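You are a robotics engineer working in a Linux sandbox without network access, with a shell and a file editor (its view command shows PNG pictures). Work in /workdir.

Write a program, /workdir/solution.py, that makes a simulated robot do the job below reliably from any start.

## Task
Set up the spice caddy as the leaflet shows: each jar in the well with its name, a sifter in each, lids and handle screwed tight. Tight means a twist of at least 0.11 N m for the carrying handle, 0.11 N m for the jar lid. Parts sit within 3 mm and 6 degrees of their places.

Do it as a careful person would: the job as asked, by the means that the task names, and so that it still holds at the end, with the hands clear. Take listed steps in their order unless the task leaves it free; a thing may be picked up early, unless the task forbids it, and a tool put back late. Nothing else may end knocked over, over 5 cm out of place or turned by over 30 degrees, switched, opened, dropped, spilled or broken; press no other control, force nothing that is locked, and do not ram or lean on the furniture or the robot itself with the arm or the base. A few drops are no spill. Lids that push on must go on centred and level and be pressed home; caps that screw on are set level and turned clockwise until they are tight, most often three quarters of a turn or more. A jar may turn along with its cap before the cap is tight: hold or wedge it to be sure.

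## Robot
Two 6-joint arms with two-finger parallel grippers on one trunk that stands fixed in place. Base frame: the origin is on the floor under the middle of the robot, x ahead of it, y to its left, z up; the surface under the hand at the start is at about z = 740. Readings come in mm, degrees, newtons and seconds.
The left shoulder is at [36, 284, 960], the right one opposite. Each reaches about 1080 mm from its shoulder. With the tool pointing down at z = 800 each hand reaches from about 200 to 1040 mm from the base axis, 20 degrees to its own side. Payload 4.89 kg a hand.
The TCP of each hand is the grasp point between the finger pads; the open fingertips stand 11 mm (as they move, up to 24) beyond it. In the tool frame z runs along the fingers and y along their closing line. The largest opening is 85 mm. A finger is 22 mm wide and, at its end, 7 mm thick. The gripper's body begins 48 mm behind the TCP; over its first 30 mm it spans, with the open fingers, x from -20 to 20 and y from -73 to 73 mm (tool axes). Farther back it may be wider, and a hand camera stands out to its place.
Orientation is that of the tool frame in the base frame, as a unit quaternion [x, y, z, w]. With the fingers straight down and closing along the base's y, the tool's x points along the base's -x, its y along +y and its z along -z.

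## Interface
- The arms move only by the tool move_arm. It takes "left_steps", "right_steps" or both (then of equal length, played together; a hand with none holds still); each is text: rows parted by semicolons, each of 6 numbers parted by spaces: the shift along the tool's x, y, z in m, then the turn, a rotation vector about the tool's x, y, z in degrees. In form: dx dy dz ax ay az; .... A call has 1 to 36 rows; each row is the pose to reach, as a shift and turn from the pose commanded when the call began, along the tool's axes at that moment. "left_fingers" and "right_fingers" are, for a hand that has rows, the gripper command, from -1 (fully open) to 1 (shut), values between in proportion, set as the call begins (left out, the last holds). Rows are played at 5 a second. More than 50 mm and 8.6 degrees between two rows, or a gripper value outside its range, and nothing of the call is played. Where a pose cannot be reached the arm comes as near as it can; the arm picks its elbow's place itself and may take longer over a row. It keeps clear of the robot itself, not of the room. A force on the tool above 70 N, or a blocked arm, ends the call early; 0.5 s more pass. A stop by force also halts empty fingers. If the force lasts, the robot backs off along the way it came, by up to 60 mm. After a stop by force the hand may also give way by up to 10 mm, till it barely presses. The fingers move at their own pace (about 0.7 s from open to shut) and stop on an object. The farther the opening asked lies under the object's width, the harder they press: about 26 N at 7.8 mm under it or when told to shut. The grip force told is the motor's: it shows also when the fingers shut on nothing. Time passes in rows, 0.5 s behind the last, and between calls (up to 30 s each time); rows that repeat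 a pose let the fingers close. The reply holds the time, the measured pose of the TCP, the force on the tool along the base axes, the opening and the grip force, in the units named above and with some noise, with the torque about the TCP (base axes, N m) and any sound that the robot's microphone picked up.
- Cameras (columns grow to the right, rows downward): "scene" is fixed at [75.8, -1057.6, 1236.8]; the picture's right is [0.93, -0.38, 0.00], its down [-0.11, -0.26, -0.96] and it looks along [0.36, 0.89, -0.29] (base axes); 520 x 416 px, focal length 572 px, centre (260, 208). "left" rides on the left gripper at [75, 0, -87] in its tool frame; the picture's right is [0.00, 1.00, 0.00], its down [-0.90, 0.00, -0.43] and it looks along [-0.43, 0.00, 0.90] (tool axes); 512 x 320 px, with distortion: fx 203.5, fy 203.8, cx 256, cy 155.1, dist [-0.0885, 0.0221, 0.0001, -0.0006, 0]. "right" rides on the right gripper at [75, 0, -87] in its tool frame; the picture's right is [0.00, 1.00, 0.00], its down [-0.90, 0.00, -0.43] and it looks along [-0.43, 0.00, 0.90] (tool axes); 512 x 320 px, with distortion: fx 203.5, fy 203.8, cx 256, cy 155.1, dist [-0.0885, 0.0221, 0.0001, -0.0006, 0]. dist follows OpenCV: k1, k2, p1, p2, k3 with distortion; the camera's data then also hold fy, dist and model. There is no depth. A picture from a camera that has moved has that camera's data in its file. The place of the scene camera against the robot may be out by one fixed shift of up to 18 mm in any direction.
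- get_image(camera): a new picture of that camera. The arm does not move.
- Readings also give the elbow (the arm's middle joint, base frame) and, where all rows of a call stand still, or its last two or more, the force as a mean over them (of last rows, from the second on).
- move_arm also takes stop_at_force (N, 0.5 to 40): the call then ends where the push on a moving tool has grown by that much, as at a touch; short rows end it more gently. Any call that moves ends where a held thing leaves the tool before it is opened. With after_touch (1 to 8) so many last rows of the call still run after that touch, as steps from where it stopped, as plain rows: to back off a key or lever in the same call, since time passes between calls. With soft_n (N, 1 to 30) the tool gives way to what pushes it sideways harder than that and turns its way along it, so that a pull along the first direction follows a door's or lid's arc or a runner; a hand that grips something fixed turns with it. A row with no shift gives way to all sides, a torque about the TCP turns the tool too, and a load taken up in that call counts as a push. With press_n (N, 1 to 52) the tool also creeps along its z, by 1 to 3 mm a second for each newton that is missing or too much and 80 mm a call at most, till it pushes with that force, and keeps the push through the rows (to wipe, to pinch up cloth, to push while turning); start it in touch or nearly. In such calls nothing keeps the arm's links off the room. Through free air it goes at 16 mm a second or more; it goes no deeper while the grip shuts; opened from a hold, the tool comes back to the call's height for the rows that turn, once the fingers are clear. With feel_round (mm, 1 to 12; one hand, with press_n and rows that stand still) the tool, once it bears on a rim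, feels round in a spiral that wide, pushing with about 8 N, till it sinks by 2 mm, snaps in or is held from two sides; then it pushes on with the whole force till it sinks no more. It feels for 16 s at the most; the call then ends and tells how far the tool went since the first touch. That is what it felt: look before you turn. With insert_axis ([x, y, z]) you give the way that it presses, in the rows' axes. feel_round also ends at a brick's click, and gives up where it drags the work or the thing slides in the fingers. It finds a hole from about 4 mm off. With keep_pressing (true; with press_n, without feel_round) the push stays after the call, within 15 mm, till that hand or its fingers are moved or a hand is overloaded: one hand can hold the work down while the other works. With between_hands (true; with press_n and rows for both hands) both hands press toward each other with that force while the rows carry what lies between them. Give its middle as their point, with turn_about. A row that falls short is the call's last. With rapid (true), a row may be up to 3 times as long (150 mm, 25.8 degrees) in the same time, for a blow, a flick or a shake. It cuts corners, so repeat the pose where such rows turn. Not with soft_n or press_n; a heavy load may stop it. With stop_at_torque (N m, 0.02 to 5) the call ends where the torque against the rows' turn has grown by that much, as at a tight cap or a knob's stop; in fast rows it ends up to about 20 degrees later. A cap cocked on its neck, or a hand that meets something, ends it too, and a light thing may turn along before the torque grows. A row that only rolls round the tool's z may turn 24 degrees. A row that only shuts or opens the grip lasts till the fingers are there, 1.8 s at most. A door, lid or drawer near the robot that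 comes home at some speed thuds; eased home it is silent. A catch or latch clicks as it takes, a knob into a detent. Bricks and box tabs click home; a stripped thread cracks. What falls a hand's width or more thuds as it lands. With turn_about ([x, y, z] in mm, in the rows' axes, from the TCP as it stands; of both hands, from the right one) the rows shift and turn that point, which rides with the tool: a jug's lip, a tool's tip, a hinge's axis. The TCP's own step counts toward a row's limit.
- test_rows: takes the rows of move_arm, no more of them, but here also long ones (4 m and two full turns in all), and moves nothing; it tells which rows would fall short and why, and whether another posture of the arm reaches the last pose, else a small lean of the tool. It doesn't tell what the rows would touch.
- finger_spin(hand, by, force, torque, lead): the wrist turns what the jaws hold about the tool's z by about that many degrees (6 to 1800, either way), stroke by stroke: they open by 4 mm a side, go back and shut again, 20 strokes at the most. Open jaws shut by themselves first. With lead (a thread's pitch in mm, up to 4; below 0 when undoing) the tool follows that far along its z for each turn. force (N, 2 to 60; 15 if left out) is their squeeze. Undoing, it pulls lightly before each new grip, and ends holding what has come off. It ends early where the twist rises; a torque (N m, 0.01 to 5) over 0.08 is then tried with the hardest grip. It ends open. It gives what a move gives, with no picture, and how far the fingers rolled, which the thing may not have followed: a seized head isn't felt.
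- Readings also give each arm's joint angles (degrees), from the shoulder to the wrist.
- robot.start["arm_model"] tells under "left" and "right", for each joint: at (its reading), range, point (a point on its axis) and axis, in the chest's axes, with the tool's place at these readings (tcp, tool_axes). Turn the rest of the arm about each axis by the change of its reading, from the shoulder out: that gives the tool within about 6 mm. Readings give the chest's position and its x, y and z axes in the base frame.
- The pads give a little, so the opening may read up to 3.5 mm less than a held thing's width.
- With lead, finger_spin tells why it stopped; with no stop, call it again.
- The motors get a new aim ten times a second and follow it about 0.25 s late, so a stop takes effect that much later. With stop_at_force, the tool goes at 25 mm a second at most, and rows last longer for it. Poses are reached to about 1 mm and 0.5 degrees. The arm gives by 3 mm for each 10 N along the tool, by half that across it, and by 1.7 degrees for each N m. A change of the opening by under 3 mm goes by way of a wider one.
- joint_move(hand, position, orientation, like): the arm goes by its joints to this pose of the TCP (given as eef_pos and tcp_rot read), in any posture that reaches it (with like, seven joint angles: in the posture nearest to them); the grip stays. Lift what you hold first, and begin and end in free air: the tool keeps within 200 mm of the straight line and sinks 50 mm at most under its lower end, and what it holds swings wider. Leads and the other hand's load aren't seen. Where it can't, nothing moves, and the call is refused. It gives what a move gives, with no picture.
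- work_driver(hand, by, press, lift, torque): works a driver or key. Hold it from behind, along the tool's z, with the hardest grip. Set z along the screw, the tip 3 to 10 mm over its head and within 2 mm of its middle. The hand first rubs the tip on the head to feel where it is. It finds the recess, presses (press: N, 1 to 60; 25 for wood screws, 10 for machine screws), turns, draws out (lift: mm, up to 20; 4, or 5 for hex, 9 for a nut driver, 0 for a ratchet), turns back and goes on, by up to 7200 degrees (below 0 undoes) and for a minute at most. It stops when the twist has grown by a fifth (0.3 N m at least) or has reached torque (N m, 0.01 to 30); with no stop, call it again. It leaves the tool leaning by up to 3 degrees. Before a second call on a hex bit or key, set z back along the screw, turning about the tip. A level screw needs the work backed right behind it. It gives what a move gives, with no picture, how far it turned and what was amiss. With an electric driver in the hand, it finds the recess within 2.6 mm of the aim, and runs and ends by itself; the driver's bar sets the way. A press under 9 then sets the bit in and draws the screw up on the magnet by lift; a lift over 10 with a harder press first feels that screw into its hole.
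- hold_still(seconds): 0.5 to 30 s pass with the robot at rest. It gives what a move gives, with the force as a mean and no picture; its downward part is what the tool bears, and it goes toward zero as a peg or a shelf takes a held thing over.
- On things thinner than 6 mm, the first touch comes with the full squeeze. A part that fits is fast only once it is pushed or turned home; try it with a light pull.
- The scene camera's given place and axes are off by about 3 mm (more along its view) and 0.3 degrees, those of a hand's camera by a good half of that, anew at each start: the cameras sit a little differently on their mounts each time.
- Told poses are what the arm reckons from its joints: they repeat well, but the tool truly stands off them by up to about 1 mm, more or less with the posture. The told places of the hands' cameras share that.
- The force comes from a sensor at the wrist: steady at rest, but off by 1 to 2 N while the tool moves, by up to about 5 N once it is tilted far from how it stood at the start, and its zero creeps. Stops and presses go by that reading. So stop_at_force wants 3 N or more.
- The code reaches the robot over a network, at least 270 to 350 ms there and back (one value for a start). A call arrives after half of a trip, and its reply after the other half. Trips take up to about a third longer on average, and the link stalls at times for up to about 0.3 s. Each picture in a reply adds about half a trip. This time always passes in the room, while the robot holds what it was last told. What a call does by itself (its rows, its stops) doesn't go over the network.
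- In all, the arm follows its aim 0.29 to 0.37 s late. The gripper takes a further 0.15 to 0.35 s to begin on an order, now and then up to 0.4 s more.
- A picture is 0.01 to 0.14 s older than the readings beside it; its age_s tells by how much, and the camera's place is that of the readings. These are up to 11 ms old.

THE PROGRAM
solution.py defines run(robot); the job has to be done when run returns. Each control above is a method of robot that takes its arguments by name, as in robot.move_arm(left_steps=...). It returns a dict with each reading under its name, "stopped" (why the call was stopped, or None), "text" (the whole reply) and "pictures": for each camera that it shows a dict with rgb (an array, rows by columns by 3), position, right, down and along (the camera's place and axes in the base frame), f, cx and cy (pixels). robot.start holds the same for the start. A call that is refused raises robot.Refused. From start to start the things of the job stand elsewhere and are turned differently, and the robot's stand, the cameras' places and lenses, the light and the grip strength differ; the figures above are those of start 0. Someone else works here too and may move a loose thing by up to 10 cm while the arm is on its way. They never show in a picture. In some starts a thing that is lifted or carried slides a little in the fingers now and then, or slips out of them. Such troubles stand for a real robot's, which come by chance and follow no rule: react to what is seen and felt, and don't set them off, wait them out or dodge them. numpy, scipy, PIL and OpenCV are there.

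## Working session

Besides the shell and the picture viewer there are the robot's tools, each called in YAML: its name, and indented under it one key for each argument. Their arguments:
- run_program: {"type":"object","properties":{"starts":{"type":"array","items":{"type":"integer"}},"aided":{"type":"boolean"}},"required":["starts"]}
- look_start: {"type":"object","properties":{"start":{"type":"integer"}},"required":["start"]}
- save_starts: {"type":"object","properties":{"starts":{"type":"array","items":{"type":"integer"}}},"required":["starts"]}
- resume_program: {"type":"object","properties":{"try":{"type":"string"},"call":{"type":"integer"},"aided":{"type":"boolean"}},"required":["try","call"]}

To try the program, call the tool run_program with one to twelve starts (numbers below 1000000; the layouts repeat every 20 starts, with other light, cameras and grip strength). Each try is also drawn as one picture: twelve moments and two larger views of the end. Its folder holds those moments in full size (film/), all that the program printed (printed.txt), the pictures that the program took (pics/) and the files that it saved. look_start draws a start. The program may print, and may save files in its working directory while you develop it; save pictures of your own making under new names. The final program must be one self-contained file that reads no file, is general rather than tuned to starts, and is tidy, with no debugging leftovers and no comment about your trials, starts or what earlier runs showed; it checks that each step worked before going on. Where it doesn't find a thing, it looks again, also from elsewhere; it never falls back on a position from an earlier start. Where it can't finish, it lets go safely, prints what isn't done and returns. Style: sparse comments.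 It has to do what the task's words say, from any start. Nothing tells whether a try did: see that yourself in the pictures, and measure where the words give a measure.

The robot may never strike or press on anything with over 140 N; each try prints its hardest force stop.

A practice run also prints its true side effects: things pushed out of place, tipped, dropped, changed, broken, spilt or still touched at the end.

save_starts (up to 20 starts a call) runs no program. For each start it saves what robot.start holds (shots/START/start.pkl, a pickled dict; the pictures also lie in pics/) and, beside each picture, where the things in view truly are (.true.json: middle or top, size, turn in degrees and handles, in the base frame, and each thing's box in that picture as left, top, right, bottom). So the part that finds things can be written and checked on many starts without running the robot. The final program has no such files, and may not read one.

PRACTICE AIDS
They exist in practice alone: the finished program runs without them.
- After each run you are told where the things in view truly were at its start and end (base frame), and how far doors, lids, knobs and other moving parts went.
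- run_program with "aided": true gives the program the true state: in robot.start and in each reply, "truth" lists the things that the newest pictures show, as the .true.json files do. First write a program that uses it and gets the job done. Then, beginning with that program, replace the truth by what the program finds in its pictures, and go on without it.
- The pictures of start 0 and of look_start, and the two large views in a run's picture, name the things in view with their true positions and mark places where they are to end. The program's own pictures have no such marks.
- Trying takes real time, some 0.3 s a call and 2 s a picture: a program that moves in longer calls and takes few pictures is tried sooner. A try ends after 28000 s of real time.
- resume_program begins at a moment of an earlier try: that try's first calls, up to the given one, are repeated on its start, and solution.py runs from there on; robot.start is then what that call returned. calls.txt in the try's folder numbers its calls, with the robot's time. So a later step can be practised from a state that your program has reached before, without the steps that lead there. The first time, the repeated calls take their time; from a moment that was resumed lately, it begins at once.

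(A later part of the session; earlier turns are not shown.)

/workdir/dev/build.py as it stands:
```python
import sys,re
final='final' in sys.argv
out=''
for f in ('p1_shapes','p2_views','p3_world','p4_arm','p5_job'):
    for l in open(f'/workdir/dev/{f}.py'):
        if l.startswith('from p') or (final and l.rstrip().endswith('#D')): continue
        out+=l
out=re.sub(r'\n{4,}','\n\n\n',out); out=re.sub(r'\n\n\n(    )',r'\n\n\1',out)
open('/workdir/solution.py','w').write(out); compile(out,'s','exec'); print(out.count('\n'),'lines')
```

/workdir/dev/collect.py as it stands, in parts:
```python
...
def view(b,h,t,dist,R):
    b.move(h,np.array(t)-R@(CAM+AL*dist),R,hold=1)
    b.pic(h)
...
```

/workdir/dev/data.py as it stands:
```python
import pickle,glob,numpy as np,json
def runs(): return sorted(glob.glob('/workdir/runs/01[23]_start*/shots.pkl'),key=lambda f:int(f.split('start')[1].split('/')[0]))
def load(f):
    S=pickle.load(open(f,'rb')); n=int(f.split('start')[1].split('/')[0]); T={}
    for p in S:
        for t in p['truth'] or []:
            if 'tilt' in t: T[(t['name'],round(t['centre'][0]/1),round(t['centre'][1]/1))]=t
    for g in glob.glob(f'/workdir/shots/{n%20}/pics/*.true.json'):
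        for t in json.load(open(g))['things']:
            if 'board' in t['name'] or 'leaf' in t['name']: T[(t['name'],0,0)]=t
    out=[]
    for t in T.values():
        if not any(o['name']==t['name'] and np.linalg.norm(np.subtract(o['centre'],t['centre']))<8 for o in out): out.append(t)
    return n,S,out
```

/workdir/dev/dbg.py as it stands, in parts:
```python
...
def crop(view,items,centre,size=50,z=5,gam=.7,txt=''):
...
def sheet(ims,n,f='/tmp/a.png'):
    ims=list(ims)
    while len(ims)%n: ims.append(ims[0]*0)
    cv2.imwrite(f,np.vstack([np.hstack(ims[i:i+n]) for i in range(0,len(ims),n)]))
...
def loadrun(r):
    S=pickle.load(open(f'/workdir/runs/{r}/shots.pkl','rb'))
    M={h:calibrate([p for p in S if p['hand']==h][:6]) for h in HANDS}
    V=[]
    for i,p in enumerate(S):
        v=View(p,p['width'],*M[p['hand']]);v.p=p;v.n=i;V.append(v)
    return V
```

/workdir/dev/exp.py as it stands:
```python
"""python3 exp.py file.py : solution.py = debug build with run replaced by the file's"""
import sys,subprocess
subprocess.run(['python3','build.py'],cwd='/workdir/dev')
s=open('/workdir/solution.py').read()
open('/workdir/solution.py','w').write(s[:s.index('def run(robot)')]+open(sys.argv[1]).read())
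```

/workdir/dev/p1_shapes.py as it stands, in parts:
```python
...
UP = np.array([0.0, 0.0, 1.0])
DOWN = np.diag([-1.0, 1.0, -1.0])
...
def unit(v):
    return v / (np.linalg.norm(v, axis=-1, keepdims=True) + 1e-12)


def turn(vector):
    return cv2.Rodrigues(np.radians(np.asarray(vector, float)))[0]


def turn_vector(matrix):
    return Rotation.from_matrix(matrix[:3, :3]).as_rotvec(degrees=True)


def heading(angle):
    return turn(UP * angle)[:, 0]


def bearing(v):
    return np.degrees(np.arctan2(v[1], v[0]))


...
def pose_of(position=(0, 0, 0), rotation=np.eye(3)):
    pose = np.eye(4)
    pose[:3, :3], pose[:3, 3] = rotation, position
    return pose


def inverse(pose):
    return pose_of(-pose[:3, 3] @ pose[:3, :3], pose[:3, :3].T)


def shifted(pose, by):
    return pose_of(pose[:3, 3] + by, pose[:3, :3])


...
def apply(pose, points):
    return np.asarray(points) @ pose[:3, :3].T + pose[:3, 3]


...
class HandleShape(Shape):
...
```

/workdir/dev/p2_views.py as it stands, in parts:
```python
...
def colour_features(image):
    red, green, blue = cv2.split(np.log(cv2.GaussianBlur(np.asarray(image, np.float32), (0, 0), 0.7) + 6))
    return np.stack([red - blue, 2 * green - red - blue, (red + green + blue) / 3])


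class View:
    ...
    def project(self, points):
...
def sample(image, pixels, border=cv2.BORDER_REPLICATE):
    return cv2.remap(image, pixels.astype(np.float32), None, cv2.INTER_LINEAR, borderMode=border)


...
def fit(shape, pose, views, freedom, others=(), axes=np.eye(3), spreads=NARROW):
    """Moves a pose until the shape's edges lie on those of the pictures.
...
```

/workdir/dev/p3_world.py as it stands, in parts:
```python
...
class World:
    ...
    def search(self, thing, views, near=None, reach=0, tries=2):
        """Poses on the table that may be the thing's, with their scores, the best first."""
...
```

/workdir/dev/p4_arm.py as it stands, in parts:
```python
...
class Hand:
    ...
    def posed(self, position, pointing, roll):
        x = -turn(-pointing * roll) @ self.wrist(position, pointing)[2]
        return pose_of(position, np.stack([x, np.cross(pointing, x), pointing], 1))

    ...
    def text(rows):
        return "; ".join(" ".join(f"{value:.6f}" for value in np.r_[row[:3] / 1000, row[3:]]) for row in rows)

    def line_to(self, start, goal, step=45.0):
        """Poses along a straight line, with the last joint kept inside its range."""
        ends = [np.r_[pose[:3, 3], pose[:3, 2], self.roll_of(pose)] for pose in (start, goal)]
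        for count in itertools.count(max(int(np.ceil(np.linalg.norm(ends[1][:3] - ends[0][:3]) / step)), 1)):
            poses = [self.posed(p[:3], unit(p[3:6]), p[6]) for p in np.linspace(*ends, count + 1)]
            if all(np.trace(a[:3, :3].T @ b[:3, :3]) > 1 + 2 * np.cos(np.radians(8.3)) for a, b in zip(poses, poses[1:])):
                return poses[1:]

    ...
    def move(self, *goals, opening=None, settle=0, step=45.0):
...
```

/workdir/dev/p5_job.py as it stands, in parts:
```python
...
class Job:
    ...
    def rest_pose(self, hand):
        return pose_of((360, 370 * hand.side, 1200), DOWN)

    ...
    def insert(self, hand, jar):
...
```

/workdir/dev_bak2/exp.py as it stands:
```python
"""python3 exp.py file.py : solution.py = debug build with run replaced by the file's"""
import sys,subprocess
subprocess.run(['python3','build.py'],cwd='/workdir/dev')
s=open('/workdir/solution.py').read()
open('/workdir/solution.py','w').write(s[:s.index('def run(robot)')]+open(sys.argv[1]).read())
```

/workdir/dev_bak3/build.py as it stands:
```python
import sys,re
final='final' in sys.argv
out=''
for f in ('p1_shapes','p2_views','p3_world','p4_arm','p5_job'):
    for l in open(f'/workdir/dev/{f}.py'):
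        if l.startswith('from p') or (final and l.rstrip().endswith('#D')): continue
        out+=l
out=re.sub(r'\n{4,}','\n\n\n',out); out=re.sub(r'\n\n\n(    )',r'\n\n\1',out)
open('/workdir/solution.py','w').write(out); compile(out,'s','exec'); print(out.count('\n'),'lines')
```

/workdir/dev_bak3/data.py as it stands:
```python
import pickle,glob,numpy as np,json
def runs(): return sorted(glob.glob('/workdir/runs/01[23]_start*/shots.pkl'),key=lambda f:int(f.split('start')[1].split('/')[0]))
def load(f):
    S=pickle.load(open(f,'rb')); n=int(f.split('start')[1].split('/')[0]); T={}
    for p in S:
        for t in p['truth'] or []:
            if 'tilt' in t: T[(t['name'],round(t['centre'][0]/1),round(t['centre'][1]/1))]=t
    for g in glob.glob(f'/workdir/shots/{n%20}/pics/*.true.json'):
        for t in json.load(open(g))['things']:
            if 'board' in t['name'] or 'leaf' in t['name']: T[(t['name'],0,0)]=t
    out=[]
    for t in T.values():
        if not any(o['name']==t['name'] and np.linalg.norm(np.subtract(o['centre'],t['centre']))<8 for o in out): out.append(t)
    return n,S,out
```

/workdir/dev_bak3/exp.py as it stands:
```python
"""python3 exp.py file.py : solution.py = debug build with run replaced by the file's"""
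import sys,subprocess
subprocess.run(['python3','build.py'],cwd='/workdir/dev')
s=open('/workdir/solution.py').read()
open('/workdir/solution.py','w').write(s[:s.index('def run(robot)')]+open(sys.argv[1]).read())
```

```bash
cd /workdir; cat /tmp/v.py; cat dev/dbg.py | head -42; grep -n "pic" runs/020_start13/log.txt | sed -n 13,16p; grep -h -A1 "grip handle" runs/01[5-9]*/log.txt runs/020*/log.txt | grep -v '^--' | paste - - | sed -E 's/ +/ /g; s/TRUE held handle \[[^]]*\]//; s/yaw.*//' | cut -c1-150
```

```text
import sys; sys.path.insert(0,"/workdir/dev")
from dbg import *
ims=[]
for a in sys.argv[1:]:
    r,ns=a.split(':');S=pickle.load(open(f'/workdir/runs/{r}/shots.pkl','rb'))
    for n in ns.split(','):
        im=(255*(S[int(n)]['rgb'][...,::-1]/255)**.7).astype(np.uint8).copy();cv2.putText(im,f'{r} {n}',(2,12),0,.45,(0,255,255),1);ims.append(im)
sheet(ims,min(len(ims),3))
import sys; sys.path.insert(0,'/workdir/dev')
from p3_world import *
import p3_world
from data import *
np.set_printoptions(suppress=True,precision=2,linewidth=200)
def mkviews(S):
    M={h:calibrate([p for p in S if p['hand']==h and p['width']>84][:4]) for h in HANDS}
    V=[]
    for p in S:
        v=View(p,p['width'],*M[p['hand']]);v.hand=p['hand'];v.tag=p['tag'];v.p=p;V.append(v)
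    return V,M
def crop(view,items,centre,size=50,z=5,gam=.7,txt=''):
    c=view.project(np.asarray(centre,float)).round()
    A=np.array([[z,0,-(c[0]-size)*z],[0,z,-(c[1]-size)*z]],float)
    im=cv2.warpAffine(view.image[...,::-1].copy(),A,(int(2*size*z),int(2*size*z)),flags=cv2.INTER_CUBIC)
    im=(255*(np.clip(im,0,255)/255)**gam).astype(np.uint8)
    for k,(shape,pose) in enumerate(items):
        e=visible_edges(shape,pose,view,[])
        for q in view.project(apply(pose,e[:,:3])):
            q=A@np.r_[q,1]
            cv2.circle(im,(int(q[0]*16),int(q[1]*16)),14,[(255,255,0),(255,0,255),(0,255,0)][k%3],-1,cv2.LINE_AA,4)
    cv2.putText(im,txt,(2,12),0,.42,(0,255,255),1)
    return im
def sheet(ims,n,f='/tmp/a.png'):
    ims=list(ims)
    while len(ims)%n: ims.append(ims[0]*0)
    cv2.imwrite(f,np.vstack([np.hstack(ims[i:i+n]) for i in range(0,len(ims),n)]))
SH={'spice caddy':caddy_shape(),'carrying handle':HandleShape(),'jar lid':lid_shape(),'sifter insert':sifter_shape(),**{k+' jar':jar_shape(k) for k in WELLS}}
def board_of(n,T):
    b=[t for t in T if 'board' in t['name']]
    return np.array(b[0]['centre'][:2])
def tpose(t,B):
    c=np.array(t['centre'],float);R=turn(UP*t['yaw'])
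    if t['name']=='spice caddy': return pose_of(c+[0,0,12],turn([0,-t['tilt'],0])@R)
    if 2<t['tilt']<60:
        d=c[:2]-B;o=np.abs(d)-(140,360);k=o.argmax();out=np.zeros(3);out[k]=np.sign(d[k])
        R=turn(np.cross(UP,out)*t['tilt'])@R
    return pose_of(c,R)

PAL={'wood':(60,70,90),'bamboo':(0,140,255),'pale':(160,230,255),'dark':(120,0,120),'white':(255,255,255),'red':(0,0,255),'green':(0,220,0),'blue':(255,60,0),'yellow':(0,255,255)}
def cmap(v): return sum(v.colours[k][...,None]/255*np.array(c) for k,c in PAL.items()).astype(np.uint8)
def loadrun(r):
16:   18 plan_pick handle right -62 58.0 tilt 0
18:   40 pic 12 right
20:   40   TRUE pick handle [599.0, -113.0, 827.0] err [-0.3  0.8  0.0] tilt 0.0/0 yaw -13.3/-91
24:   53 pic 13 right
 57 grip handle [-2.6 0.1 3.4] [-0.1 1.1 0.0] ['0.51', '0.64'] 124	 57  err [ 3.5 1.1 -3.0] tilt 1.1/0 
 53 grip handle [-3.0 0.1 3.9] [-0.0 1.6 0.0] ['0.54', '0.69'] 124	 53  err [ 2.3 -1.0 -4.1] tilt 2.8/4 
 54 grip handle [-1.9 0.0 4.4] [-0.0 1.3 -0.0] ['0.47', '0.60'] 124	 54  err [ 1.1 3.5 -3.3] tilt 3.3/3 
 55 grip handle [-1.8 0.0 4.0] [-0.0 1.3 0.0] ['0.44', '0.53'] 123	 55  err [ 3.2 -1.2 -3.7] tilt 1.2/0 
 51 grip handle [-3.4 -0.0 2.7] [-0.0 0.2 -0.0] ['0.60', '0.75'] 89	 51  err [ 1.5 -1.0 -0.3] tilt 86.9/87 
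 58 grip handle [-0.2 0.0 0.1] [ 0.0 -0.3 0.0] ['0.55', '0.49'] 90	 58  err [-0.5 -0.6 -1.3] tilt 0.3/0 
 81 grip handle [-1.2 0.1 2.6] [-0.1 1.5 0.0] ['0.57', '0.67'] 124	 81  err [ 1.9 -0.9 -3.0] tilt 1.7/0 
 51 grip handle [-3.9 -0.1 5.1] [-0.0 -0.3 -0.1] ['0.45', '0.55'] 90	 51  err [ 6.9 -1.5 -2.0] tilt 86.6/87 
 61 grip handle [ 1.7 -0.1 -0.1] [-0.0 -0.4 -0.1] ['0.57', '0.56'] 90	 61  err [1.6 5.1 0.6] tilt 89.8/87 
 84 grip handle [-1.4 0.2 2.5] [ 0.0 2.5 -0.0] ['0.32', '0.38'] 127	 84  err [ 1.2 -1.0 -1.8] tilt 89.5/87 
 90 grip handle [-1.9 0.2 3.8] [-0.1 -3.6 0.1] ['0.45', '0.60'] 129	 90  err [1.1 1.5 0.2] tilt 3.5/6 
 116 grip handle [-2.7 0.1 3.1] [0.0 1.4 0.0] ['0.47', '0.59'] 120	 116  err [ 3.1 -0.6 -4.1] tilt 1.4/0 
 54 grip handle [-1.6 -0.1 4.2] [-0.0 1.2 0.0] ['0.63', '0.78'] 122	 54  err [ 1.8 -3.1 -4.2] tilt 2.9/4 
 53 grip handle [-2.3 -0.0 4.1] [ 0.0 1.3 -0.0] ['0.52', '0.66'] 123	 53  err [ 1.3 2.1 -3.5] tilt 1.6/2 
 53 grip handle [-0.4 -0.1 1.9] [ 0.0 1.0 -0.0] ['0.57', '0.62'] 123	 53  err [-1.0 4.2 -2.1] tilt 3.1/3 
 54 grip handle [-1.9 -0.0 4.3] [ 0.0 1.4 -0.0] ['0.53', '0.67'] 122	 54  err [ 2.7 -1.2 -4.0] tilt 1.4/2 
 52 grip handle [-1.7 -0.0 3.0] [-0.0 2.3 0.0] ['0.24', '0.27'] 128	 52  err [ 2.5 0.4 -2.4] tilt 92.9/87 
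 59 grip handle [-0.3 -0.1 0.1] [-0.0 -2.8 0.0] ['0.24', '0.25'] 130	 59  err [ 1.7 -3.2 1.0] tilt 2.8/6 
 128 grip handle [-2.0 -0.0 -0.2] [ 0.0 0.5 -0.0] ['0.35', '0.36'] 131	 128  err [ 1.0 0.3 -4.3] tilt 86.2/82 
 134 grip handle [-0.4 0.2 -0.1] [-0.0 -0.5 0.0] ['0.34', '0.37'] 129	 134  err [0.0 5.3 0.3] tilt 0.8/5 
 159 grip handle [-1.1 -0.1 3.5] [ 0.1 1.5 -0.0] ['0.51', '0.59'] 123	 159  err [ 1.7 0.3 -2.4] tilt 1.8/0 
 52 grip handle [-1.6 -0.1 2.9] [ 0.0 1.2 -0.0] ['0.56', '0.66'] 122	 52  err [ 1.3 2.8 -3.3] tilt 3.0/3 
 54 grip handle [-3.6 0.1 4.5] [-0.0 1.5 0.0] ['0.49', '0.62'] 123	 54  err [-1.7 2.7 -4.2] tilt 4.1/3 
 53 grip handle [ 0.5 0.0 -0.2] [0.0 0.5 0.0] ['0.72', '0.72'] 38	 53  err [ 1.9 -1.0 -0.3] tilt 86.3/87 
 57 grip handle [ 0.0 0.0 -0.0] [ 0.0 -0.2 0.0] ['0.68', '0.68'] 38	 57  err [ 0.7 -1.1 -0.5] tilt 0.4/1 
 85 grip handle [-3.0 0.1 3.1] [-0.1 1.1 0.0] ['0.56', '0.69'] 125	 85  err [ 2.2 -1.1 -2.8] tilt 1.2/0 
 54 grip handle [-2.0 0.0 3.0] [-0.1 1.0 0.0] ['0.58', '0.66'] 123	 54  err [ 3.0 -0.7 -3.2] tilt 1.3/0 
 55 grip handle [-0.4 -0.0 0.2] [ 0.0 0.3 -0.0] ['0.52', '0.53'] 123	 55  err [ 1.6 -0.6 -0.6] tilt 0.1/0 
 51 grip handle [-0.5 0.0 0.4] [-0.1 0.1 0.0] ['0.76', '0.78'] 123	 51  err [ 0.3 -1.6 -0.1] tilt 3.4/4 
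 55 grip handle [1.0 0.0 0.2] [ 0.0 0.4 -0.0] ['0.54', '0.54'] 124	 55  err [-0.9 0.9 -0.3] tilt 3.6/4 
 52 grip handle [-1.1 0.1 1.6] [-0.1 0.6 0.0] ['0.55', '0.61'] 123	 52  err [ 1.6 -0.3 -1.0] tilt 3.6/4 
 53 grip handle [-0.4 0.0 0.3] [-0.1 0.1 0.0] ['0.70', '0.71'] 123	 53  err [0.4 1.0 0.1] tilt 2.9/3 
 51 grip handle [-1.2 0.1 2.3] [-0.1 0.8 0.0] ['0.43', '0.52'] 123	 51  err [ 2.2 -0.4 -1.4] tilt 0.6/0 
 52 grip handle [ 0.8 0.1 -0.0] [-0.1 0.3 0.0] ['0.64', '0.64'] 123	 52  err [-0.1 3.0 0.4] tilt 2.8/3 
 51 grip handle [-0.8 0.5 2.1] [-0.2 0.5 0.0] ['0.51', '0.57'] 123	 51  err [ 0.7 2.3 -1.4] tilt 3.0/3 
 52 grip handle [-1.7 -0.0 1.7] [ 0.0 0.7 -0.0] ['0.57', '0.62'] 123	 52  err [-0.9 1.3 -2.3] tilt 3.8/3 
 57 grip handle [-1.8 -0.3 3.8] [ 0.1 1.7 -0.1] ['0.54', '0.59'] 128	 57  err [ 0.3 -0.9 -2.8] tilt 88.7/87 
 62 grip handle [ 1.3 -0.2 -2.7] [ 0.1 -1.3 -0.1] ['0.73', '0.79'] 128	 62  err [-1.2 -0.2 0.7] tilt 1.4/2 
 88 grip handle [-1.1 0.1 0.1] [-0.2 0.6 0.0] ['0.67', '0.67'] 123	 88  err [ 0.4 -1.3 -0.3] tilt 0.7/0 
 60 grip handle [-0.7 -0.1 1.9] [ 0.1 0.6 -0.1] ['0.62', '0.67'] 128	 60  err [ 0.0 -0.7 -1.9] tilt 87.7/87 
 67 grip handle [ 0.2 -0.0 -0.3] [ 0.0 -0.2 -0.0] ['0.78', '0.78'] 128	 67  err [-1.4 -0.2 0.5] tilt 0.5/1 
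 93 grip handle [-0.9 0.0 0.2] [-0.0 0.4 0.0] ['0.71', '0.71'] 123	 93  err [ 1.0 -1.2 0.3] tilt 1.0/1 
 53 grip handle [-5.9 0.1 0.8] [-0.1 -3.6 0.0] ['0.41', '0.47'] 123	 53  err [ 2.4 -3.5 -0.6] tilt 6.8/4 
 56 grip handle [0.0 0.1 0.2] [-0.1 -0.1 0.0] ['0.55', '0.57'] 123	 56  err [-0.7 0.7 -0.4] tilt 3.2/3 
 57 grip handle [-1.0 0.0 0.4] [ 0.0 0.3 -0.0] ['0.58', '0.61'] 123	 57  err [ 1.0 0.7 -0.2] tilt 3.6/4 
 55 grip handle [-0.1 -0.1 0.3] [ 0.1 0.0 -0.0] ['0.70', '0.71'] 123	 55  err [1.1 0.8 0.3] tilt 2.8/3 
 53 grip handle [-1.4 0.0 2.3] [-0.1 0.6 0.0] ['0.38', '0.47'] 123	 53  err [ 1.8 -1.2 -1.4] tilt 0.9/0 
 92 grip handle [-0.3 0.1 0.2] [-0.1 -0.0 0.0] ['0.54', '0.55'] 123	 92  err [1.4 1.1 0.2] tilt 0.4/0 
 55 grip handle [ 0.5 -0.2 0.3] [ 0.1 0.6 -0.0] ['0.65', '0.67'] 123	 55  err [-0.7 1.1 -0.3] tilt 1.6/2 
 57 grip handle [ 0.8 -0.1 0.0] [ 0.1 0.3 -0.0] ['0.62', '0.62'] 123	 57  err [-0.9 1.8 0.3] tilt 3.1/3 
 56 grip handle [-0.1 -0.1 -0.1] [-0.0 -0.2 0.0] ['0.29', '0.30'] 128	 56  err [ 1.9 0.4 -1.0] tilt 88.8/87 
 63 grip handle [-0.3 -0.1 0.1] [-0.0 -1.2 0.0] ['0.30', '0.30'] 128	 63  err [ 1.9 -0.8 0.7] tilt 1.1/3 
 122 grip handle [0.0 0.1 0.1] [-0.1 0.6 0.0] ['0.60', '0.60'] 123	 122  err [ 0.9 0.6 -0.7] tilt 0.2/0 
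 90 grip handle [-2.3 -0.2 2.2] [ 0.1 0.3 -0.0] ['0.46', '0.60'] 123	 90  err [-1.3 1.3 -2.1] tilt 4.0/4 
 60 grip handle [0.0 0.0 0.3] [-0.0 0.1 0.0] ['0.66', '0.68'] 128	 60  err [-1.5 -0.4 0.3] tilt 87.0/87 
 65 grip handle [ 0.2 -0.1 0.1] [-0.0 0.0 0.0] ['0.78', '0.78'] 128	 65  err [-0.7 -0.5 0.5] tilt 0.2/0 
 91 grip handle [-0.6 0.0 0.0] [-0.1 0.3 0.0] ['0.69', '0.69'] 123	 91  err [-0.0 -1.4 -0.3] tilt 0.5/0 
```

```bash
cd /workdir; cat > /tmp/h.py <<'EOF'
import sys; sys.path.insert(0,"/workdir/dev")
from dbg import *
V=loadrun('020_start13');H=HandleShape();ims=[]
for v in V[13:15]:
    g=V[13].p['grip'];e=v.tool@g;axes=v.tool[:3,:3]
    res=[]
    for swing in range(-12,13,3):
        for slide in (0,4):
            s=shifted(v.tool@pose_of(rotation=turn((0,swing,0)))@g,-slide*UP)
            P,a,n=fit(H,s,[v],(3,.2,3,.2,4,.2),axes=axes);d=inverse(v.tool)@P
            res.append((a,P));
            if v.n==13: print(swing,slide,d[:3,3]-g[:3,3],turn_vector(d[:3,:3]@g[:3,:3].T),'%.2f'%a)
    print([t for t in v.p['truth'] if 'handle' in t['name']])
    ims+=[crop(v,[],e[:3,3]+UP*30,90,3),crop(v,[(H,e),(H,max(res,key=first)[1])],e[:3,3]+UP*30,90,3)]
sheet(ims,2)
EOF
python3 /tmp/h.py
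```

```text
-12 0 [-13.98  -0.01  -1.36] [ -0.04 -12.37  -0.00] 0.48
-12 4 [-14.00  -0.13  -1.10] [  0.00 -12.21   0.00] 0.47
-9 0 [-10.25   0.01   0.11] [-0.03 -8.08 -0.00] 0.48
-9 4 [-9.73 -0.11  0.45] [ 0.01 -7.37  0.00] 0.46
-6 0 [-6.05  0.01  1.00] [-0.04 -3.58  0.00] 0.46
-6 4 [-6.14 -0.11  1.17] [ 0.01 -3.53  0.00] 0.45
-3 0 [-4.13  0.01  1.29] [-0.03 -1.55  0.00] 0.46
-3 4 [-4.21 -0.11  1.48] [ 0.01 -1.50  0.00] 0.45
0 0 [-2.22  0.03  1.42] [-0.07  0.37  0.00] 0.45
0 4 [-2.36 -0.09  1.62] [-0.01  0.37 -0.00] 0.44
3 0 [-0.12  0.02  1.46] [-0.05  2.46 -0.00] 0.45
3 4 [-0.18 -0.10  1.67] [-0.01  2.55 -0.00] 0.44
6 0 [ 2.15 -0.01  1.36] [-0.03  4.66 -0.00] 0.42
6 4 [ 8.41 -0.16  4.26] [0.01 5.85 0.00] 0.13
9 0 [ 9.03 -0.04  0.18] [-0.01 11.06  0.00] 0.33
9 4 [10.65 -0.17  3.70] [ 0.00  7.68 -0.00] 0.13
12 0 [12.71 -0.04 -1.02] [-0.02 14.26  0.00] 0.28
12 4 [15.29 -0.18  3.01] [-0.01 12.37  0.00] 0.09
[{'name': 'carrying handle', 'centre': [480.0, 94.0, 896.0], 'size': [32.0, 32.0, 150.0], 'yaw': -144.0, 'tilt': 4, 'foot_top_z': [819.0, 972.0]}]
[{'name': 'carrying handle', 'centre': [475.0, 98.0, 859.0], 'size': [32.0, 32.0, 150.0], 'yaw': -144.0, 'tilt': 4, 'foot_top_z': [783.0, 936.0]}]
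```

View /tmp/a.png

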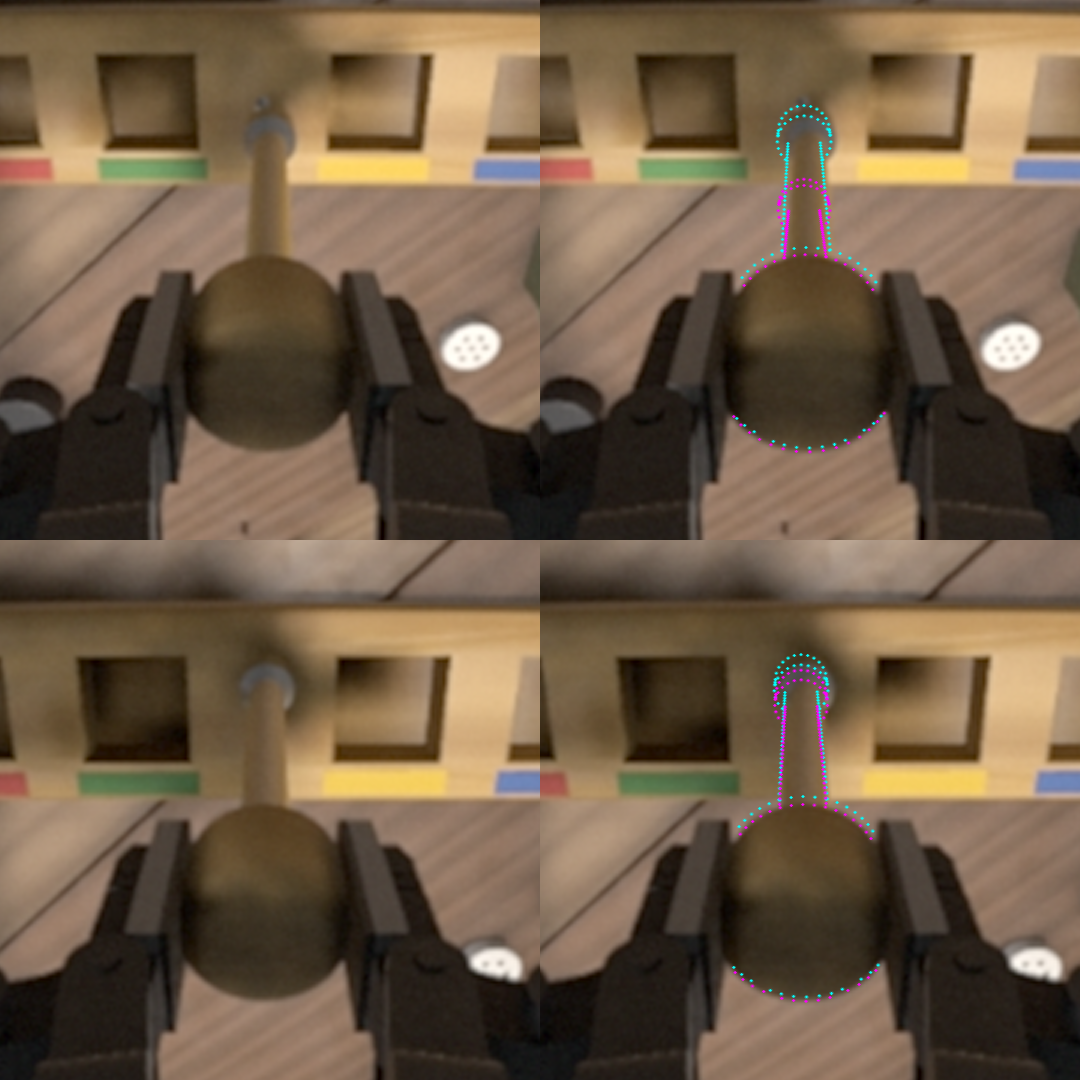

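```bash
cd /workdir; cat > /tmp/hx.py <<'EOF'
import sys,re; sys.path.insert(0,"/workdir/dev")
from dbg import *
out=[]
for f in sorted(glob.glob('/workdir/runs/0*/log.txt')):
    r=f.split('/')[-2]
    if int(r[:3])<15: continue
    L=open(f).read().split('\n');V=None
    idx=[i for i,l in enumerate(L) if 'insert handle' in l]
    if not idx: continue
    last=idx[-1];g=max(i for i in range(last) if ' grip handle' in L[i]);pic=int([l for l in L[:g] if ' pic ' in l][-1].split()[2])
    try: V=loadrun(r)
    except Exception as e: continue
    pos=np.array(re.search(r"\] \[([^\]]*)\] F",[l for l in L[:last] if 'stop_at_force' in l][-1]).group(1).split(),float)
    v=V[pic];v.p={k:x for k,x in v.p.items() if k!='rgb'}
    out.append((r,v,L[g],[L[i].split('handle')[1] for i in idx if i>g],pos))
pickle.dump(out,open('/tmp/hx.pkl','wb'));print(len(out))
EOF
python3 /tmp/hx.py; cat > /tmp/h.py <<'EOF'
import sys,re; sys.path.insert(0,"/workdir/dev")
from dbg import *
H=HandleShape();ims=[]
def swing_to_collar(pose,view):
    coolness=np.clip(view.wood[0]-colour_features(view.image)[0],-0.15,0.4).astype(np.float32)
    eye=apply(inverse(pose),view.eye);face=bearing(eye)
    def arc(radius,z,lo,hi): return [UP*z+radius*heading(face+s*a) for a in range(lo,hi,15) for s in(-1,1)]
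    on=arc(8.5,-65,7,115);off=arc(12.5,-74,22,100)+arc(12.5,-61,97,145)+arc(3,-61,7,90)
    knob=apply(pose,UP*60);res=[]
    for a in np.arange(-15,15,.1):
        P=pose_of(knob,turn(view.tool[:3,1]*a))@shifted(pose,-knob)
        res.append((np.subtract(*(sample(coolness,view.project(apply(P,p))[None]).mean() for p in(on,off))),P,a))
    best=max(res,key=first)
    return best+(max(r[0] for r in res if abs(r[2]-best[2])>3),)
for r,v,gl,ins,pos in pickle.load(open('/tmp/hx.pkl','rb')):
    g=v.p['grip'];e=v.tool@g;axes=v.tool[:3,:3]
    kept=fit(H,e,[v],(2,.2,.5,.2,1,.2),axes=axes)
    moved=max((fit(H,shifted(e,-s*UP),[v],(3,.2,3,.2,1,.2),axes=axes) for s in(-3,0,3,6,9)),key=second)
    sc,P,a,s2=swing_to_collar(kept[0],v)
    foot=lambda P:apply(inverse(v.tool)@P,-75*UP)
    m=[np.array(x.split(),float) for x in re.findall(r'\[([-\d. ]+)\]',gl)[:2]]
    used=apply(pose_of(g[:3,3]+m[0],turn(m[1])@g[:3,:3]),-75*UP)
    off=np.array(re.findall(r'-?\d+\.?\d*',ins[-1]),float)
    true=used[0]+off[0]*-1, used[2]+off[-1]
    print(r,'exp %.1f new %.1f used %.1f TRUE %.1f'%(foot(e)[0],foot(P)[0],used[0],true[0]),'| z-exp: true %.1f moved %.1f'%(true[1]-foot(e)[2],foot(moved[0])[2]-foot(e)[2]),'gain %.2f'%(moved[1]-kept[1]),'sc %.2f %.2f a %.1f'%(sc,s2,a),len(ins))
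    ims.append(crop(v,[(H,P)],apply(e,-68*UP),22,4,txt=r[1:3]+r[9:]))
sheet(ims,8)
EOF
python3 /tmp/h.py
```

```text
37
015_start0 exp -0.0 new -2.7 used -1.2 TRUE 0.3 | z-exp: true 1.9 moved 1.1 gain 0.01 sc 0.34 0.00 a -0.9 1
015_start13 exp 0.0 new -2.3 used -0.9 TRUE 0.6 | z-exp: true 2.4 moved 1.3 gain 0.03 sc 0.31 0.00 a -0.9 1
015_start3 exp -0.0 new -1.0 used -0.2 TRUE 1.3 | z-exp: true 2.9 moved 1.8 gain 0.04 sc 0.35 0.00 a -0.7 1
016_start1 exp -0.0 new -2.0 used -0.1 TRUE -0.1 | z-exp: true 1.1 moved 1.6 gain 0.04 sc 0.45 0.03 a -1.0 1
016_start10 exp 0.0 new -1.1 used 0.8 TRUE 0.8 | z-exp: true -0.5 moved 0.2 gain 0.00 sc 0.41 0.00 a -0.9 1
016_start11 exp 0.0 new -2.6 used -0.9 TRUE -0.9 | z-exp: true 0.1 moved 0.7 gain 0.01 sc 0.36 0.00 a -0.9 1
016_start12 exp -0.0 new -1.8 used -0.0 TRUE -0.0 | z-exp: true 1.5 moved 1.4 gain 0.04 sc 0.21 0.00 a -1.1 1
016_start19 exp 0.0 new -1.9 used -0.6 TRUE -0.6 | z-exp: true 0.9 moved 1.6 gain 0.04 sc 0.33 0.00 a -0.8 1
016_start2 exp -0.0 new -0.1 used 0.9 TRUE 0.9 | z-exp: true -0.9 moved -0.6 gain 0.01 sc 0.45 0.00 a -0.6 1
016_start4 exp -0.0 new -1.2 used -0.1 TRUE -0.1 | z-exp: true 1.3 moved 1.9 gain 0.07 sc 0.36 0.00 a -0.8 1
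016_start5 exp 0.0 new -0.8 used 0.9 TRUE 0.9 | z-exp: true 1.1 moved 1.0 gain 0.01 sc 0.33 0.00 a -0.7 1
016_start6 exp -0.0 new -1.8 used -0.0 TRUE -0.0 | z-exp: true 0.2 moved 0.3 gain -0.00 sc 0.39 0.00 a -1.0 1
016_start7 exp 0.0 new -2.9 used -1.6 TRUE -1.6 | z-exp: true 0.9 moved 2.1 gain 0.10 sc 0.31 0.00 a -0.9 1
016_start8 exp -0.0 new -3.2 used -1.6 TRUE -1.6 | z-exp: true 0.1 moved 0.7 gain 0.01 sc 0.30 0.00 a -0.9 1
016_start9 exp 0.0 new -2.4 used -0.7 TRUE -0.7 | z-exp: true -0.1 moved 0.7 gain 0.01 sc 0.40 0.00 a -0.9 1
019_start1 exp -0.0 new -2.2 used -0.0 TRUE 0.6 | z-exp: true -0.3 moved 0.7 gain 0.01 sc 0.44 0.01 a -0.9 1
019_start12 exp -0.0 new -3.0 used -0.4 TRUE 0.2 | z-exp: true 0.4 moved 0.9 gain 0.02 sc 0.27 0.00 a -1.1 1
019_start14 exp -0.0 new -0.4 used 1.5 TRUE 2.1 | z-exp: true -1.0 moved 0.7 gain 0.01 sc 0.38 0.00 a -0.8 1
019_start15 exp -0.0 new -2.1 used -0.3 TRUE 0.3 | z-exp: true -0.0 moved 1.5 gain 0.06 sc 0.36 0.00 a -0.8 1
019_start16 exp 0.0 new -2.4 used -0.3 TRUE 0.3 | z-exp: true 0.2 moved 0.9 gain 0.01 sc 0.40 0.00 a -0.9 1
019_start17 exp 0.0 new -1.9 used -0.2 TRUE 0.4 | z-exp: true 0.6 moved 2.3 gain 0.09 sc 0.32 0.00 a -0.9 1
019_start2 exp 0.0 new -0.3 used 1.2 TRUE 1.8 | z-exp: true -1.1 moved 0.0 gain 0.00 sc 0.43 0.00 a -0.6 1
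019_start3 exp -0.0 new -1.4 used -0.1 TRUE 0.5 | z-exp: true 0.1 moved 2.0 gain 0.06 sc 0.33 0.00 a -0.6 1
019_start7 exp -0.0 new -2.7 used -0.8 TRUE -0.2 | z-exp: true 0.2 moved 1.7 gain 0.06 sc 0.32 0.00 a -0.9 1
019_start8 exp 0.0 new -2.6 used -0.3 TRUE 0.3 | z-exp: true -0.4 moved 0.3 gain 0.00 sc 0.33 0.00 a -0.9 1
020_start10 exp 0.0 new -2.7 used -0.4 TRUE 0.2 | z-exp: true -0.0 moved 0.7 gain 0.01 sc 0.41 0.00 a -1.0 1
020_start13 exp 0.0 new -2.4 used -10.6 TRUE -12.6 | z-exp: true -3.3 moved 1.2 gain 0.05 sc 0.23 0.01 a -0.4 4
020_start14 exp 0.0 new -2.4 used -0.1 TRUE 0.5 | z-exp: true -0.1 moved 1.1 gain 0.02 sc 0.38 0.00 a -1.0 1
020_start15 exp 0.0 new -2.3 used -0.6 TRUE -0.0 | z-exp: true -0.3 moved 1.4 gain 0.03 sc 0.34 0.00 a -0.7 1
020_start16 exp -0.0 new -1.7 used -0.1 TRUE 0.5 | z-exp: true -0.1 moved 0.6 gain 0.01 sc 0.39 0.00 a -0.7 1
020_start17 exp -0.0 new -2.3 used -0.6 TRUE -0.0 | z-exp: true 0.7 moved 2.4 gain 0.09 sc 0.31 0.00 a -0.9 1
020_start18 exp -0.0 new -2.7 used -0.3 TRUE 0.3 | z-exp: true -0.3 moved 0.9 gain 0.01 sc 0.42 0.04 a -1.0 1
020_start19 exp -0.0 new -1.0 used 1.3 TRUE 1.9 | z-exp: true 0.1 moved 0.8 gain 0.02 sc 0.31 0.00 a -0.9 1
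020_start2 exp 0.0 new -0.2 used 1.2 TRUE 1.8 | z-exp: true -1.0 moved -0.2 gain 0.00 sc 0.42 0.00 a -0.6 1
020_start5 exp -0.0 new -1.1 used 0.8 TRUE 1.4 | z-exp: true -0.7 moved 0.3 gain 0.00 sc 0.30 0.00 a -0.8 1
020_start7 exp 0.0 new -3.2 used -1.9 TRUE -1.3 | z-exp: true 0.8 moved 2.1 gain 0.13 sc 0.27 0.00 a -0.8 1
020_start8 exp -0.0 new -2.3 used -0.2 TRUE 0.4 | z-exp: true -0.8 moved 0.0 gain 0.00 sc 0.30 0.00 a -0.9 1
```

View /tmp/a.png

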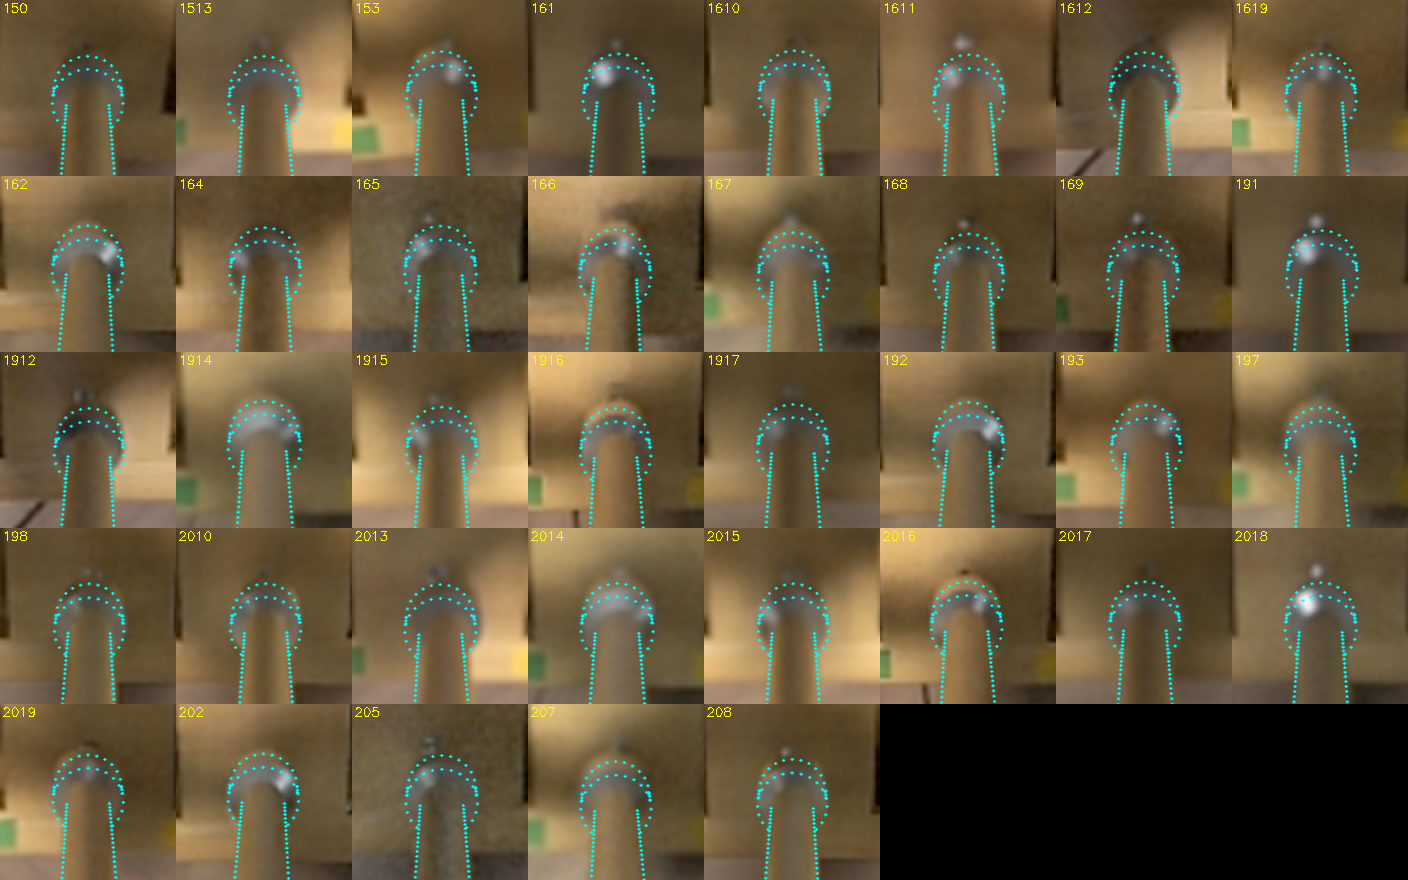

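```bash
cd /workdir; for r in 17 14 16 7 8 10 19 2 5; do echo "== $r"; grep -E "INJECT|SETBACK|side |TRUE pick|TRUE inspect|put_aside" runs/020_start$r/log.txt | awk '/side/{s=$NF;next} /TRUE pick/{match($0,/tilt [0-9.]+\/[0-9]+/);t=substr($0,RSTART+5,RLENGTH-5);split(t,a,"/"); if(a[1]>45||a[2]>45) printf "%s:pick-%s(%d/%d) ",$1,$4,a[1],a[2]; s="";next} /TRUE inspect/{match($0,/tilt [0-9.]+\/[0-9]+/);printf "insp(%s) ",substr($0,RSTART+5,RLENGTH-5);next} /INJECT/{printf "\n%s INJ-%s ",$1,$3;next} /SETBACK/{if($0!~/slipped/){printf "[%s:",$1; for(i=4;i<10;i++)printf " %s",$i; printf "] "};next} /put_aside/{printf "put(%s) ",$NF}'; echo; done; grep -h "side " runs/020*/log.txt | awk '{print $3,$4}' | sort -k1,1 -k2,2n | awk '{a[$1]=a[$1]" "$2} END{for(k in a)print k,a[k]}'
cat > dev/x_tr.py <<'EOF'
def run(robot):
    job=Job(robot);L,R=job.hands
    for h in job.hands: h.move(job.rest_pose(h),settle=2)
    def t(h,*goals):
        poses=[p for a,b in zip((h.pose,*goals),goals) for p in h.line_to(a,b,60)]
        poses=[poses[i] for i in np.unique(np.linspace(0,len(poses)-1,20).round().astype(int))]
        steps=[inverse(h.pose)@p for p in poses]
        try:
            r=robot.test_rows(**{h.name+'_steps':h.text([np.r_[s[:3,3],turn_vector(s)] for s in steps])})
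            print({k:v for k,v in r.items()})
        except Exception as e: print('EXC',type(e),e)
    t(R,pose_of((600,-100,900),DOWN))
    t(R,pose_of((1200,-100,900),DOWN))
    t(R,R.posed(np.array([274,170,880.]),unit(np.array([1,-.1,-1.])),0))
    R.move(R.posed(np.array([500,-300,1100.]),-UP,160))
    t(R,R.posed(np.array([600,-100,900.]),-UP,-160))
    t(R,R.pose)
    print(robot.hold_still(seconds=.5)['clock'],R.reply['clock'])
EOF
cd dev; python3 exp.py x_tr.py
```

```text
== 17

193 INJ-garlic insp(0.0/0) 
352 INJ-sifter insp(0.0/0) 
382 INJ-sifter insp(7.4/0) 
522 INJ-lid insp(0.0/0) 
772 INJ-lid insp(0.0/0) 
== 14

188 INJ-garlic insp(0.0/0) 
382 INJ-sifter insp(0.0/0) 
413 INJ-sifter insp(0.0/0) 
793 INJ-lid insp(0.0/180) 882:pick-lid(180/180) 904:pick-lid(180/180) 938:pick-lid(90/90) 
== 16

214 INJ-chives insp(0.0/0) 
342 INJ-sifter insp(0.0/0) 
372 INJ-sifter insp(0.0/0) 394:pick-sifter(180/0) 408:pick-sifter(180/0) 472:pick-sifter(158/38) 481:pick-sifter(158/38) 514:pick-sifter(180/180) 525:pick-sifter(180/180) 
== 7

53 INJ-handle insp(0.0/0) 203:pick-garlic(90/90) 238:pick-garlic(90/90) 
338 INJ-pepper insp(0.0/0) 394:pick-paprika(90/90) 432:pick-paprika(90/90) 
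504 INJ-sifter insp(0.0/0) 
535 INJ-sifter insp(5.2/12) 
707 INJ-lid insp(0.0/0) 727:pick-lid(180/0) 743:pick-lid(180/0) 772:pick-lid(90/90) 799:pick-lid(180/180) 816:pick-lid(180/180) 846:pick-lid(90/90) 
882 INJ-lid insp(21.6/180) 1156:pick-lid(158/180) [1156: lid could not be reached ] insp(158.4/180) [1165: lid could not be reached ] 1206:pick-lid(180/180) 1218:pick-lid(180/180) 1250:pick-lid(90/90) 
== 8
50:pick-handle(87/87) 210:pick-garlic(90/90) 
292 INJ-chives insp(0.0/0) 
422 INJ-sifter insp(0.0/0) 
459 INJ-sifter insp(36.9/180) [569: right arm was stopped (stopped in] insp(0.0/0) 653:pick-sifter(143/180) [653: sifter could not be reached ] insp(180.0/180) 673:pick-sifter(180/180) 
750 INJ-lid insp(23.9/25) 
781 INJ-lid insp(0.2/0) 
== 10
50:pick-handle(87/87) 233:pick-chives(90/90) 275:pick-chives(90/90) 372:pick-paprika(90/90) [374: left arm was stopped (out of] insp(90.0/90) 405:pick-paprika(90/90) [407: left arm was stopped (out of] insp(90.0/90) 437:pick-paprika(90/90) [440: fingers met something on the way] 489:pick-paprika(90/90) 
563 INJ-sifter insp(18.0/0) 
592 INJ-sifter insp(0.0/0) [622: sifter was not gripped squarely ] insp(0.0/0) [731: sifter does not sit well in] insp(0.0/0) 
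792 INJ-lid insp(0.0/0) 
822 INJ-lid insp(8.2/180) [909: lid does not sit well in] insp(0.0/0) 1161:pick-lid(171/180) 1165:pick-lid(171/180) 1196:pick-lid(144/90) 1199:pick-lid(144/90) 1202:pick-lid(144/90) 
== 19

174 INJ-garlic insp(0.0/0) 256:pick-pepper(90/90) 260:pick-pepper(90/90) 305:pick-pepper(90/90) 
430 INJ-sifter insp(0.0/0) 
461 INJ-sifter insp(0.0/0) 
580 INJ-lid insp(0.0/180) 
615 INJ-lid insp(21.8/23) [655: lid does not sit well in] insp(0.0/0) 724:pick-lid(180/180) 736:pick-lid(180/180) 765:pick-lid(90/90) 
== 2

181 INJ-garlic insp(0.0/0) 
398 INJ-sifter insp(0.0/0) 
508 INJ-lid insp(0.0/0) 
758 INJ-lid insp(0.0/180) 806:pick-lid(180/180) 814:pick-lid(180/180) 842:pick-lid(90/90) 
== 5
47:pick-handle(89/87) 
85 INJ-handle insp(0.0/0) 
241 INJ-garlic insp(91.5/90) [278: garlic jar is not where it] [559: garlic jar was not found ] 605:pick-garlic(97/90) 636:pick-garlic(90/90) 702:pick-chives(90/90) 
830 INJ-sifter insp(0.0/0) 
860 INJ-sifter insp(33.1/180) 934:pick-sifter(146/180) [934: sifter could not be reached ] insp(180.0/180) 982:pick-sifter(180/180) 
1257 INJ-lid insp(0.0/180) 
1289 INJ-lid insp(0.0/0) 1311:pick-lid(180/180) 1320:pick-lid(180/180) 1348:pick-lid(90/90) 1351:pick-lid(90/90) 
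lid  -0.09 -0.08 -0.06 -0.06 -0.04 -0.01 [ [ [ [ [ [ [ [ [ [ [ [ [ [ [ [ [ [540.0 [560.0 [760.0 0.01 0.03 0.03 0.03 0.05 0.06 0.06 0.06 0.07 0.08 0.08 0.09 0.09 0.09 0.10 0.10 0.10 0.10 0.11 0.11 0.11 0.12 0.13 0.14 0.15 0.15 0.15 0.15 0.16 0.16 0.16 0.16 0.16 0.16 0.17 0.18 0.19 0.19 0.20 0.20 0.20 0.20 0.20 0.21 0.22 0.23 0.23 0.23 0.24 0.27 0.28 0.34 0.37 0.76 0.77 0.83 1.13 1.28 1.29 1.43
garlic  jar jar jar jar jar
pepper  jar jar
sifter  -0.00 0.00 0.00 [460.0 [520.0 [580.0 [600.0 [620.0 [700.0 [720.0 [740.0 [800.0 [820.0 0.01 0.01 0.06 0.18 0.33 0.36 0.37 0.41 0.41 0.43 0.43 0.44 0.44 0.44 0.44 0.45 0.45 0.45 0.45 0.46 0.46 0.46 0.47 0.48 0.48 0.48 0.49 0.49 0.49 0.50 0.50 0.52 0.54 0.55 0.59 0.61 0.61 0.62 0.62 0.62 0.62 0.63 0.63 0.64 0.64 0.65 0.65 0.65 0.65 0.67 0.68 0.69 0.70 0.70 0.71 0.71 0.72 0.75 0.75 0.76 0.77 0.77 0.78 0.80 0.86 0.90 0.91 0.95 0.95 1.00 1.06 1.07
handle  [ [ [
chives  jar jar jar
paprika  jar jar jar
1932 lines
```

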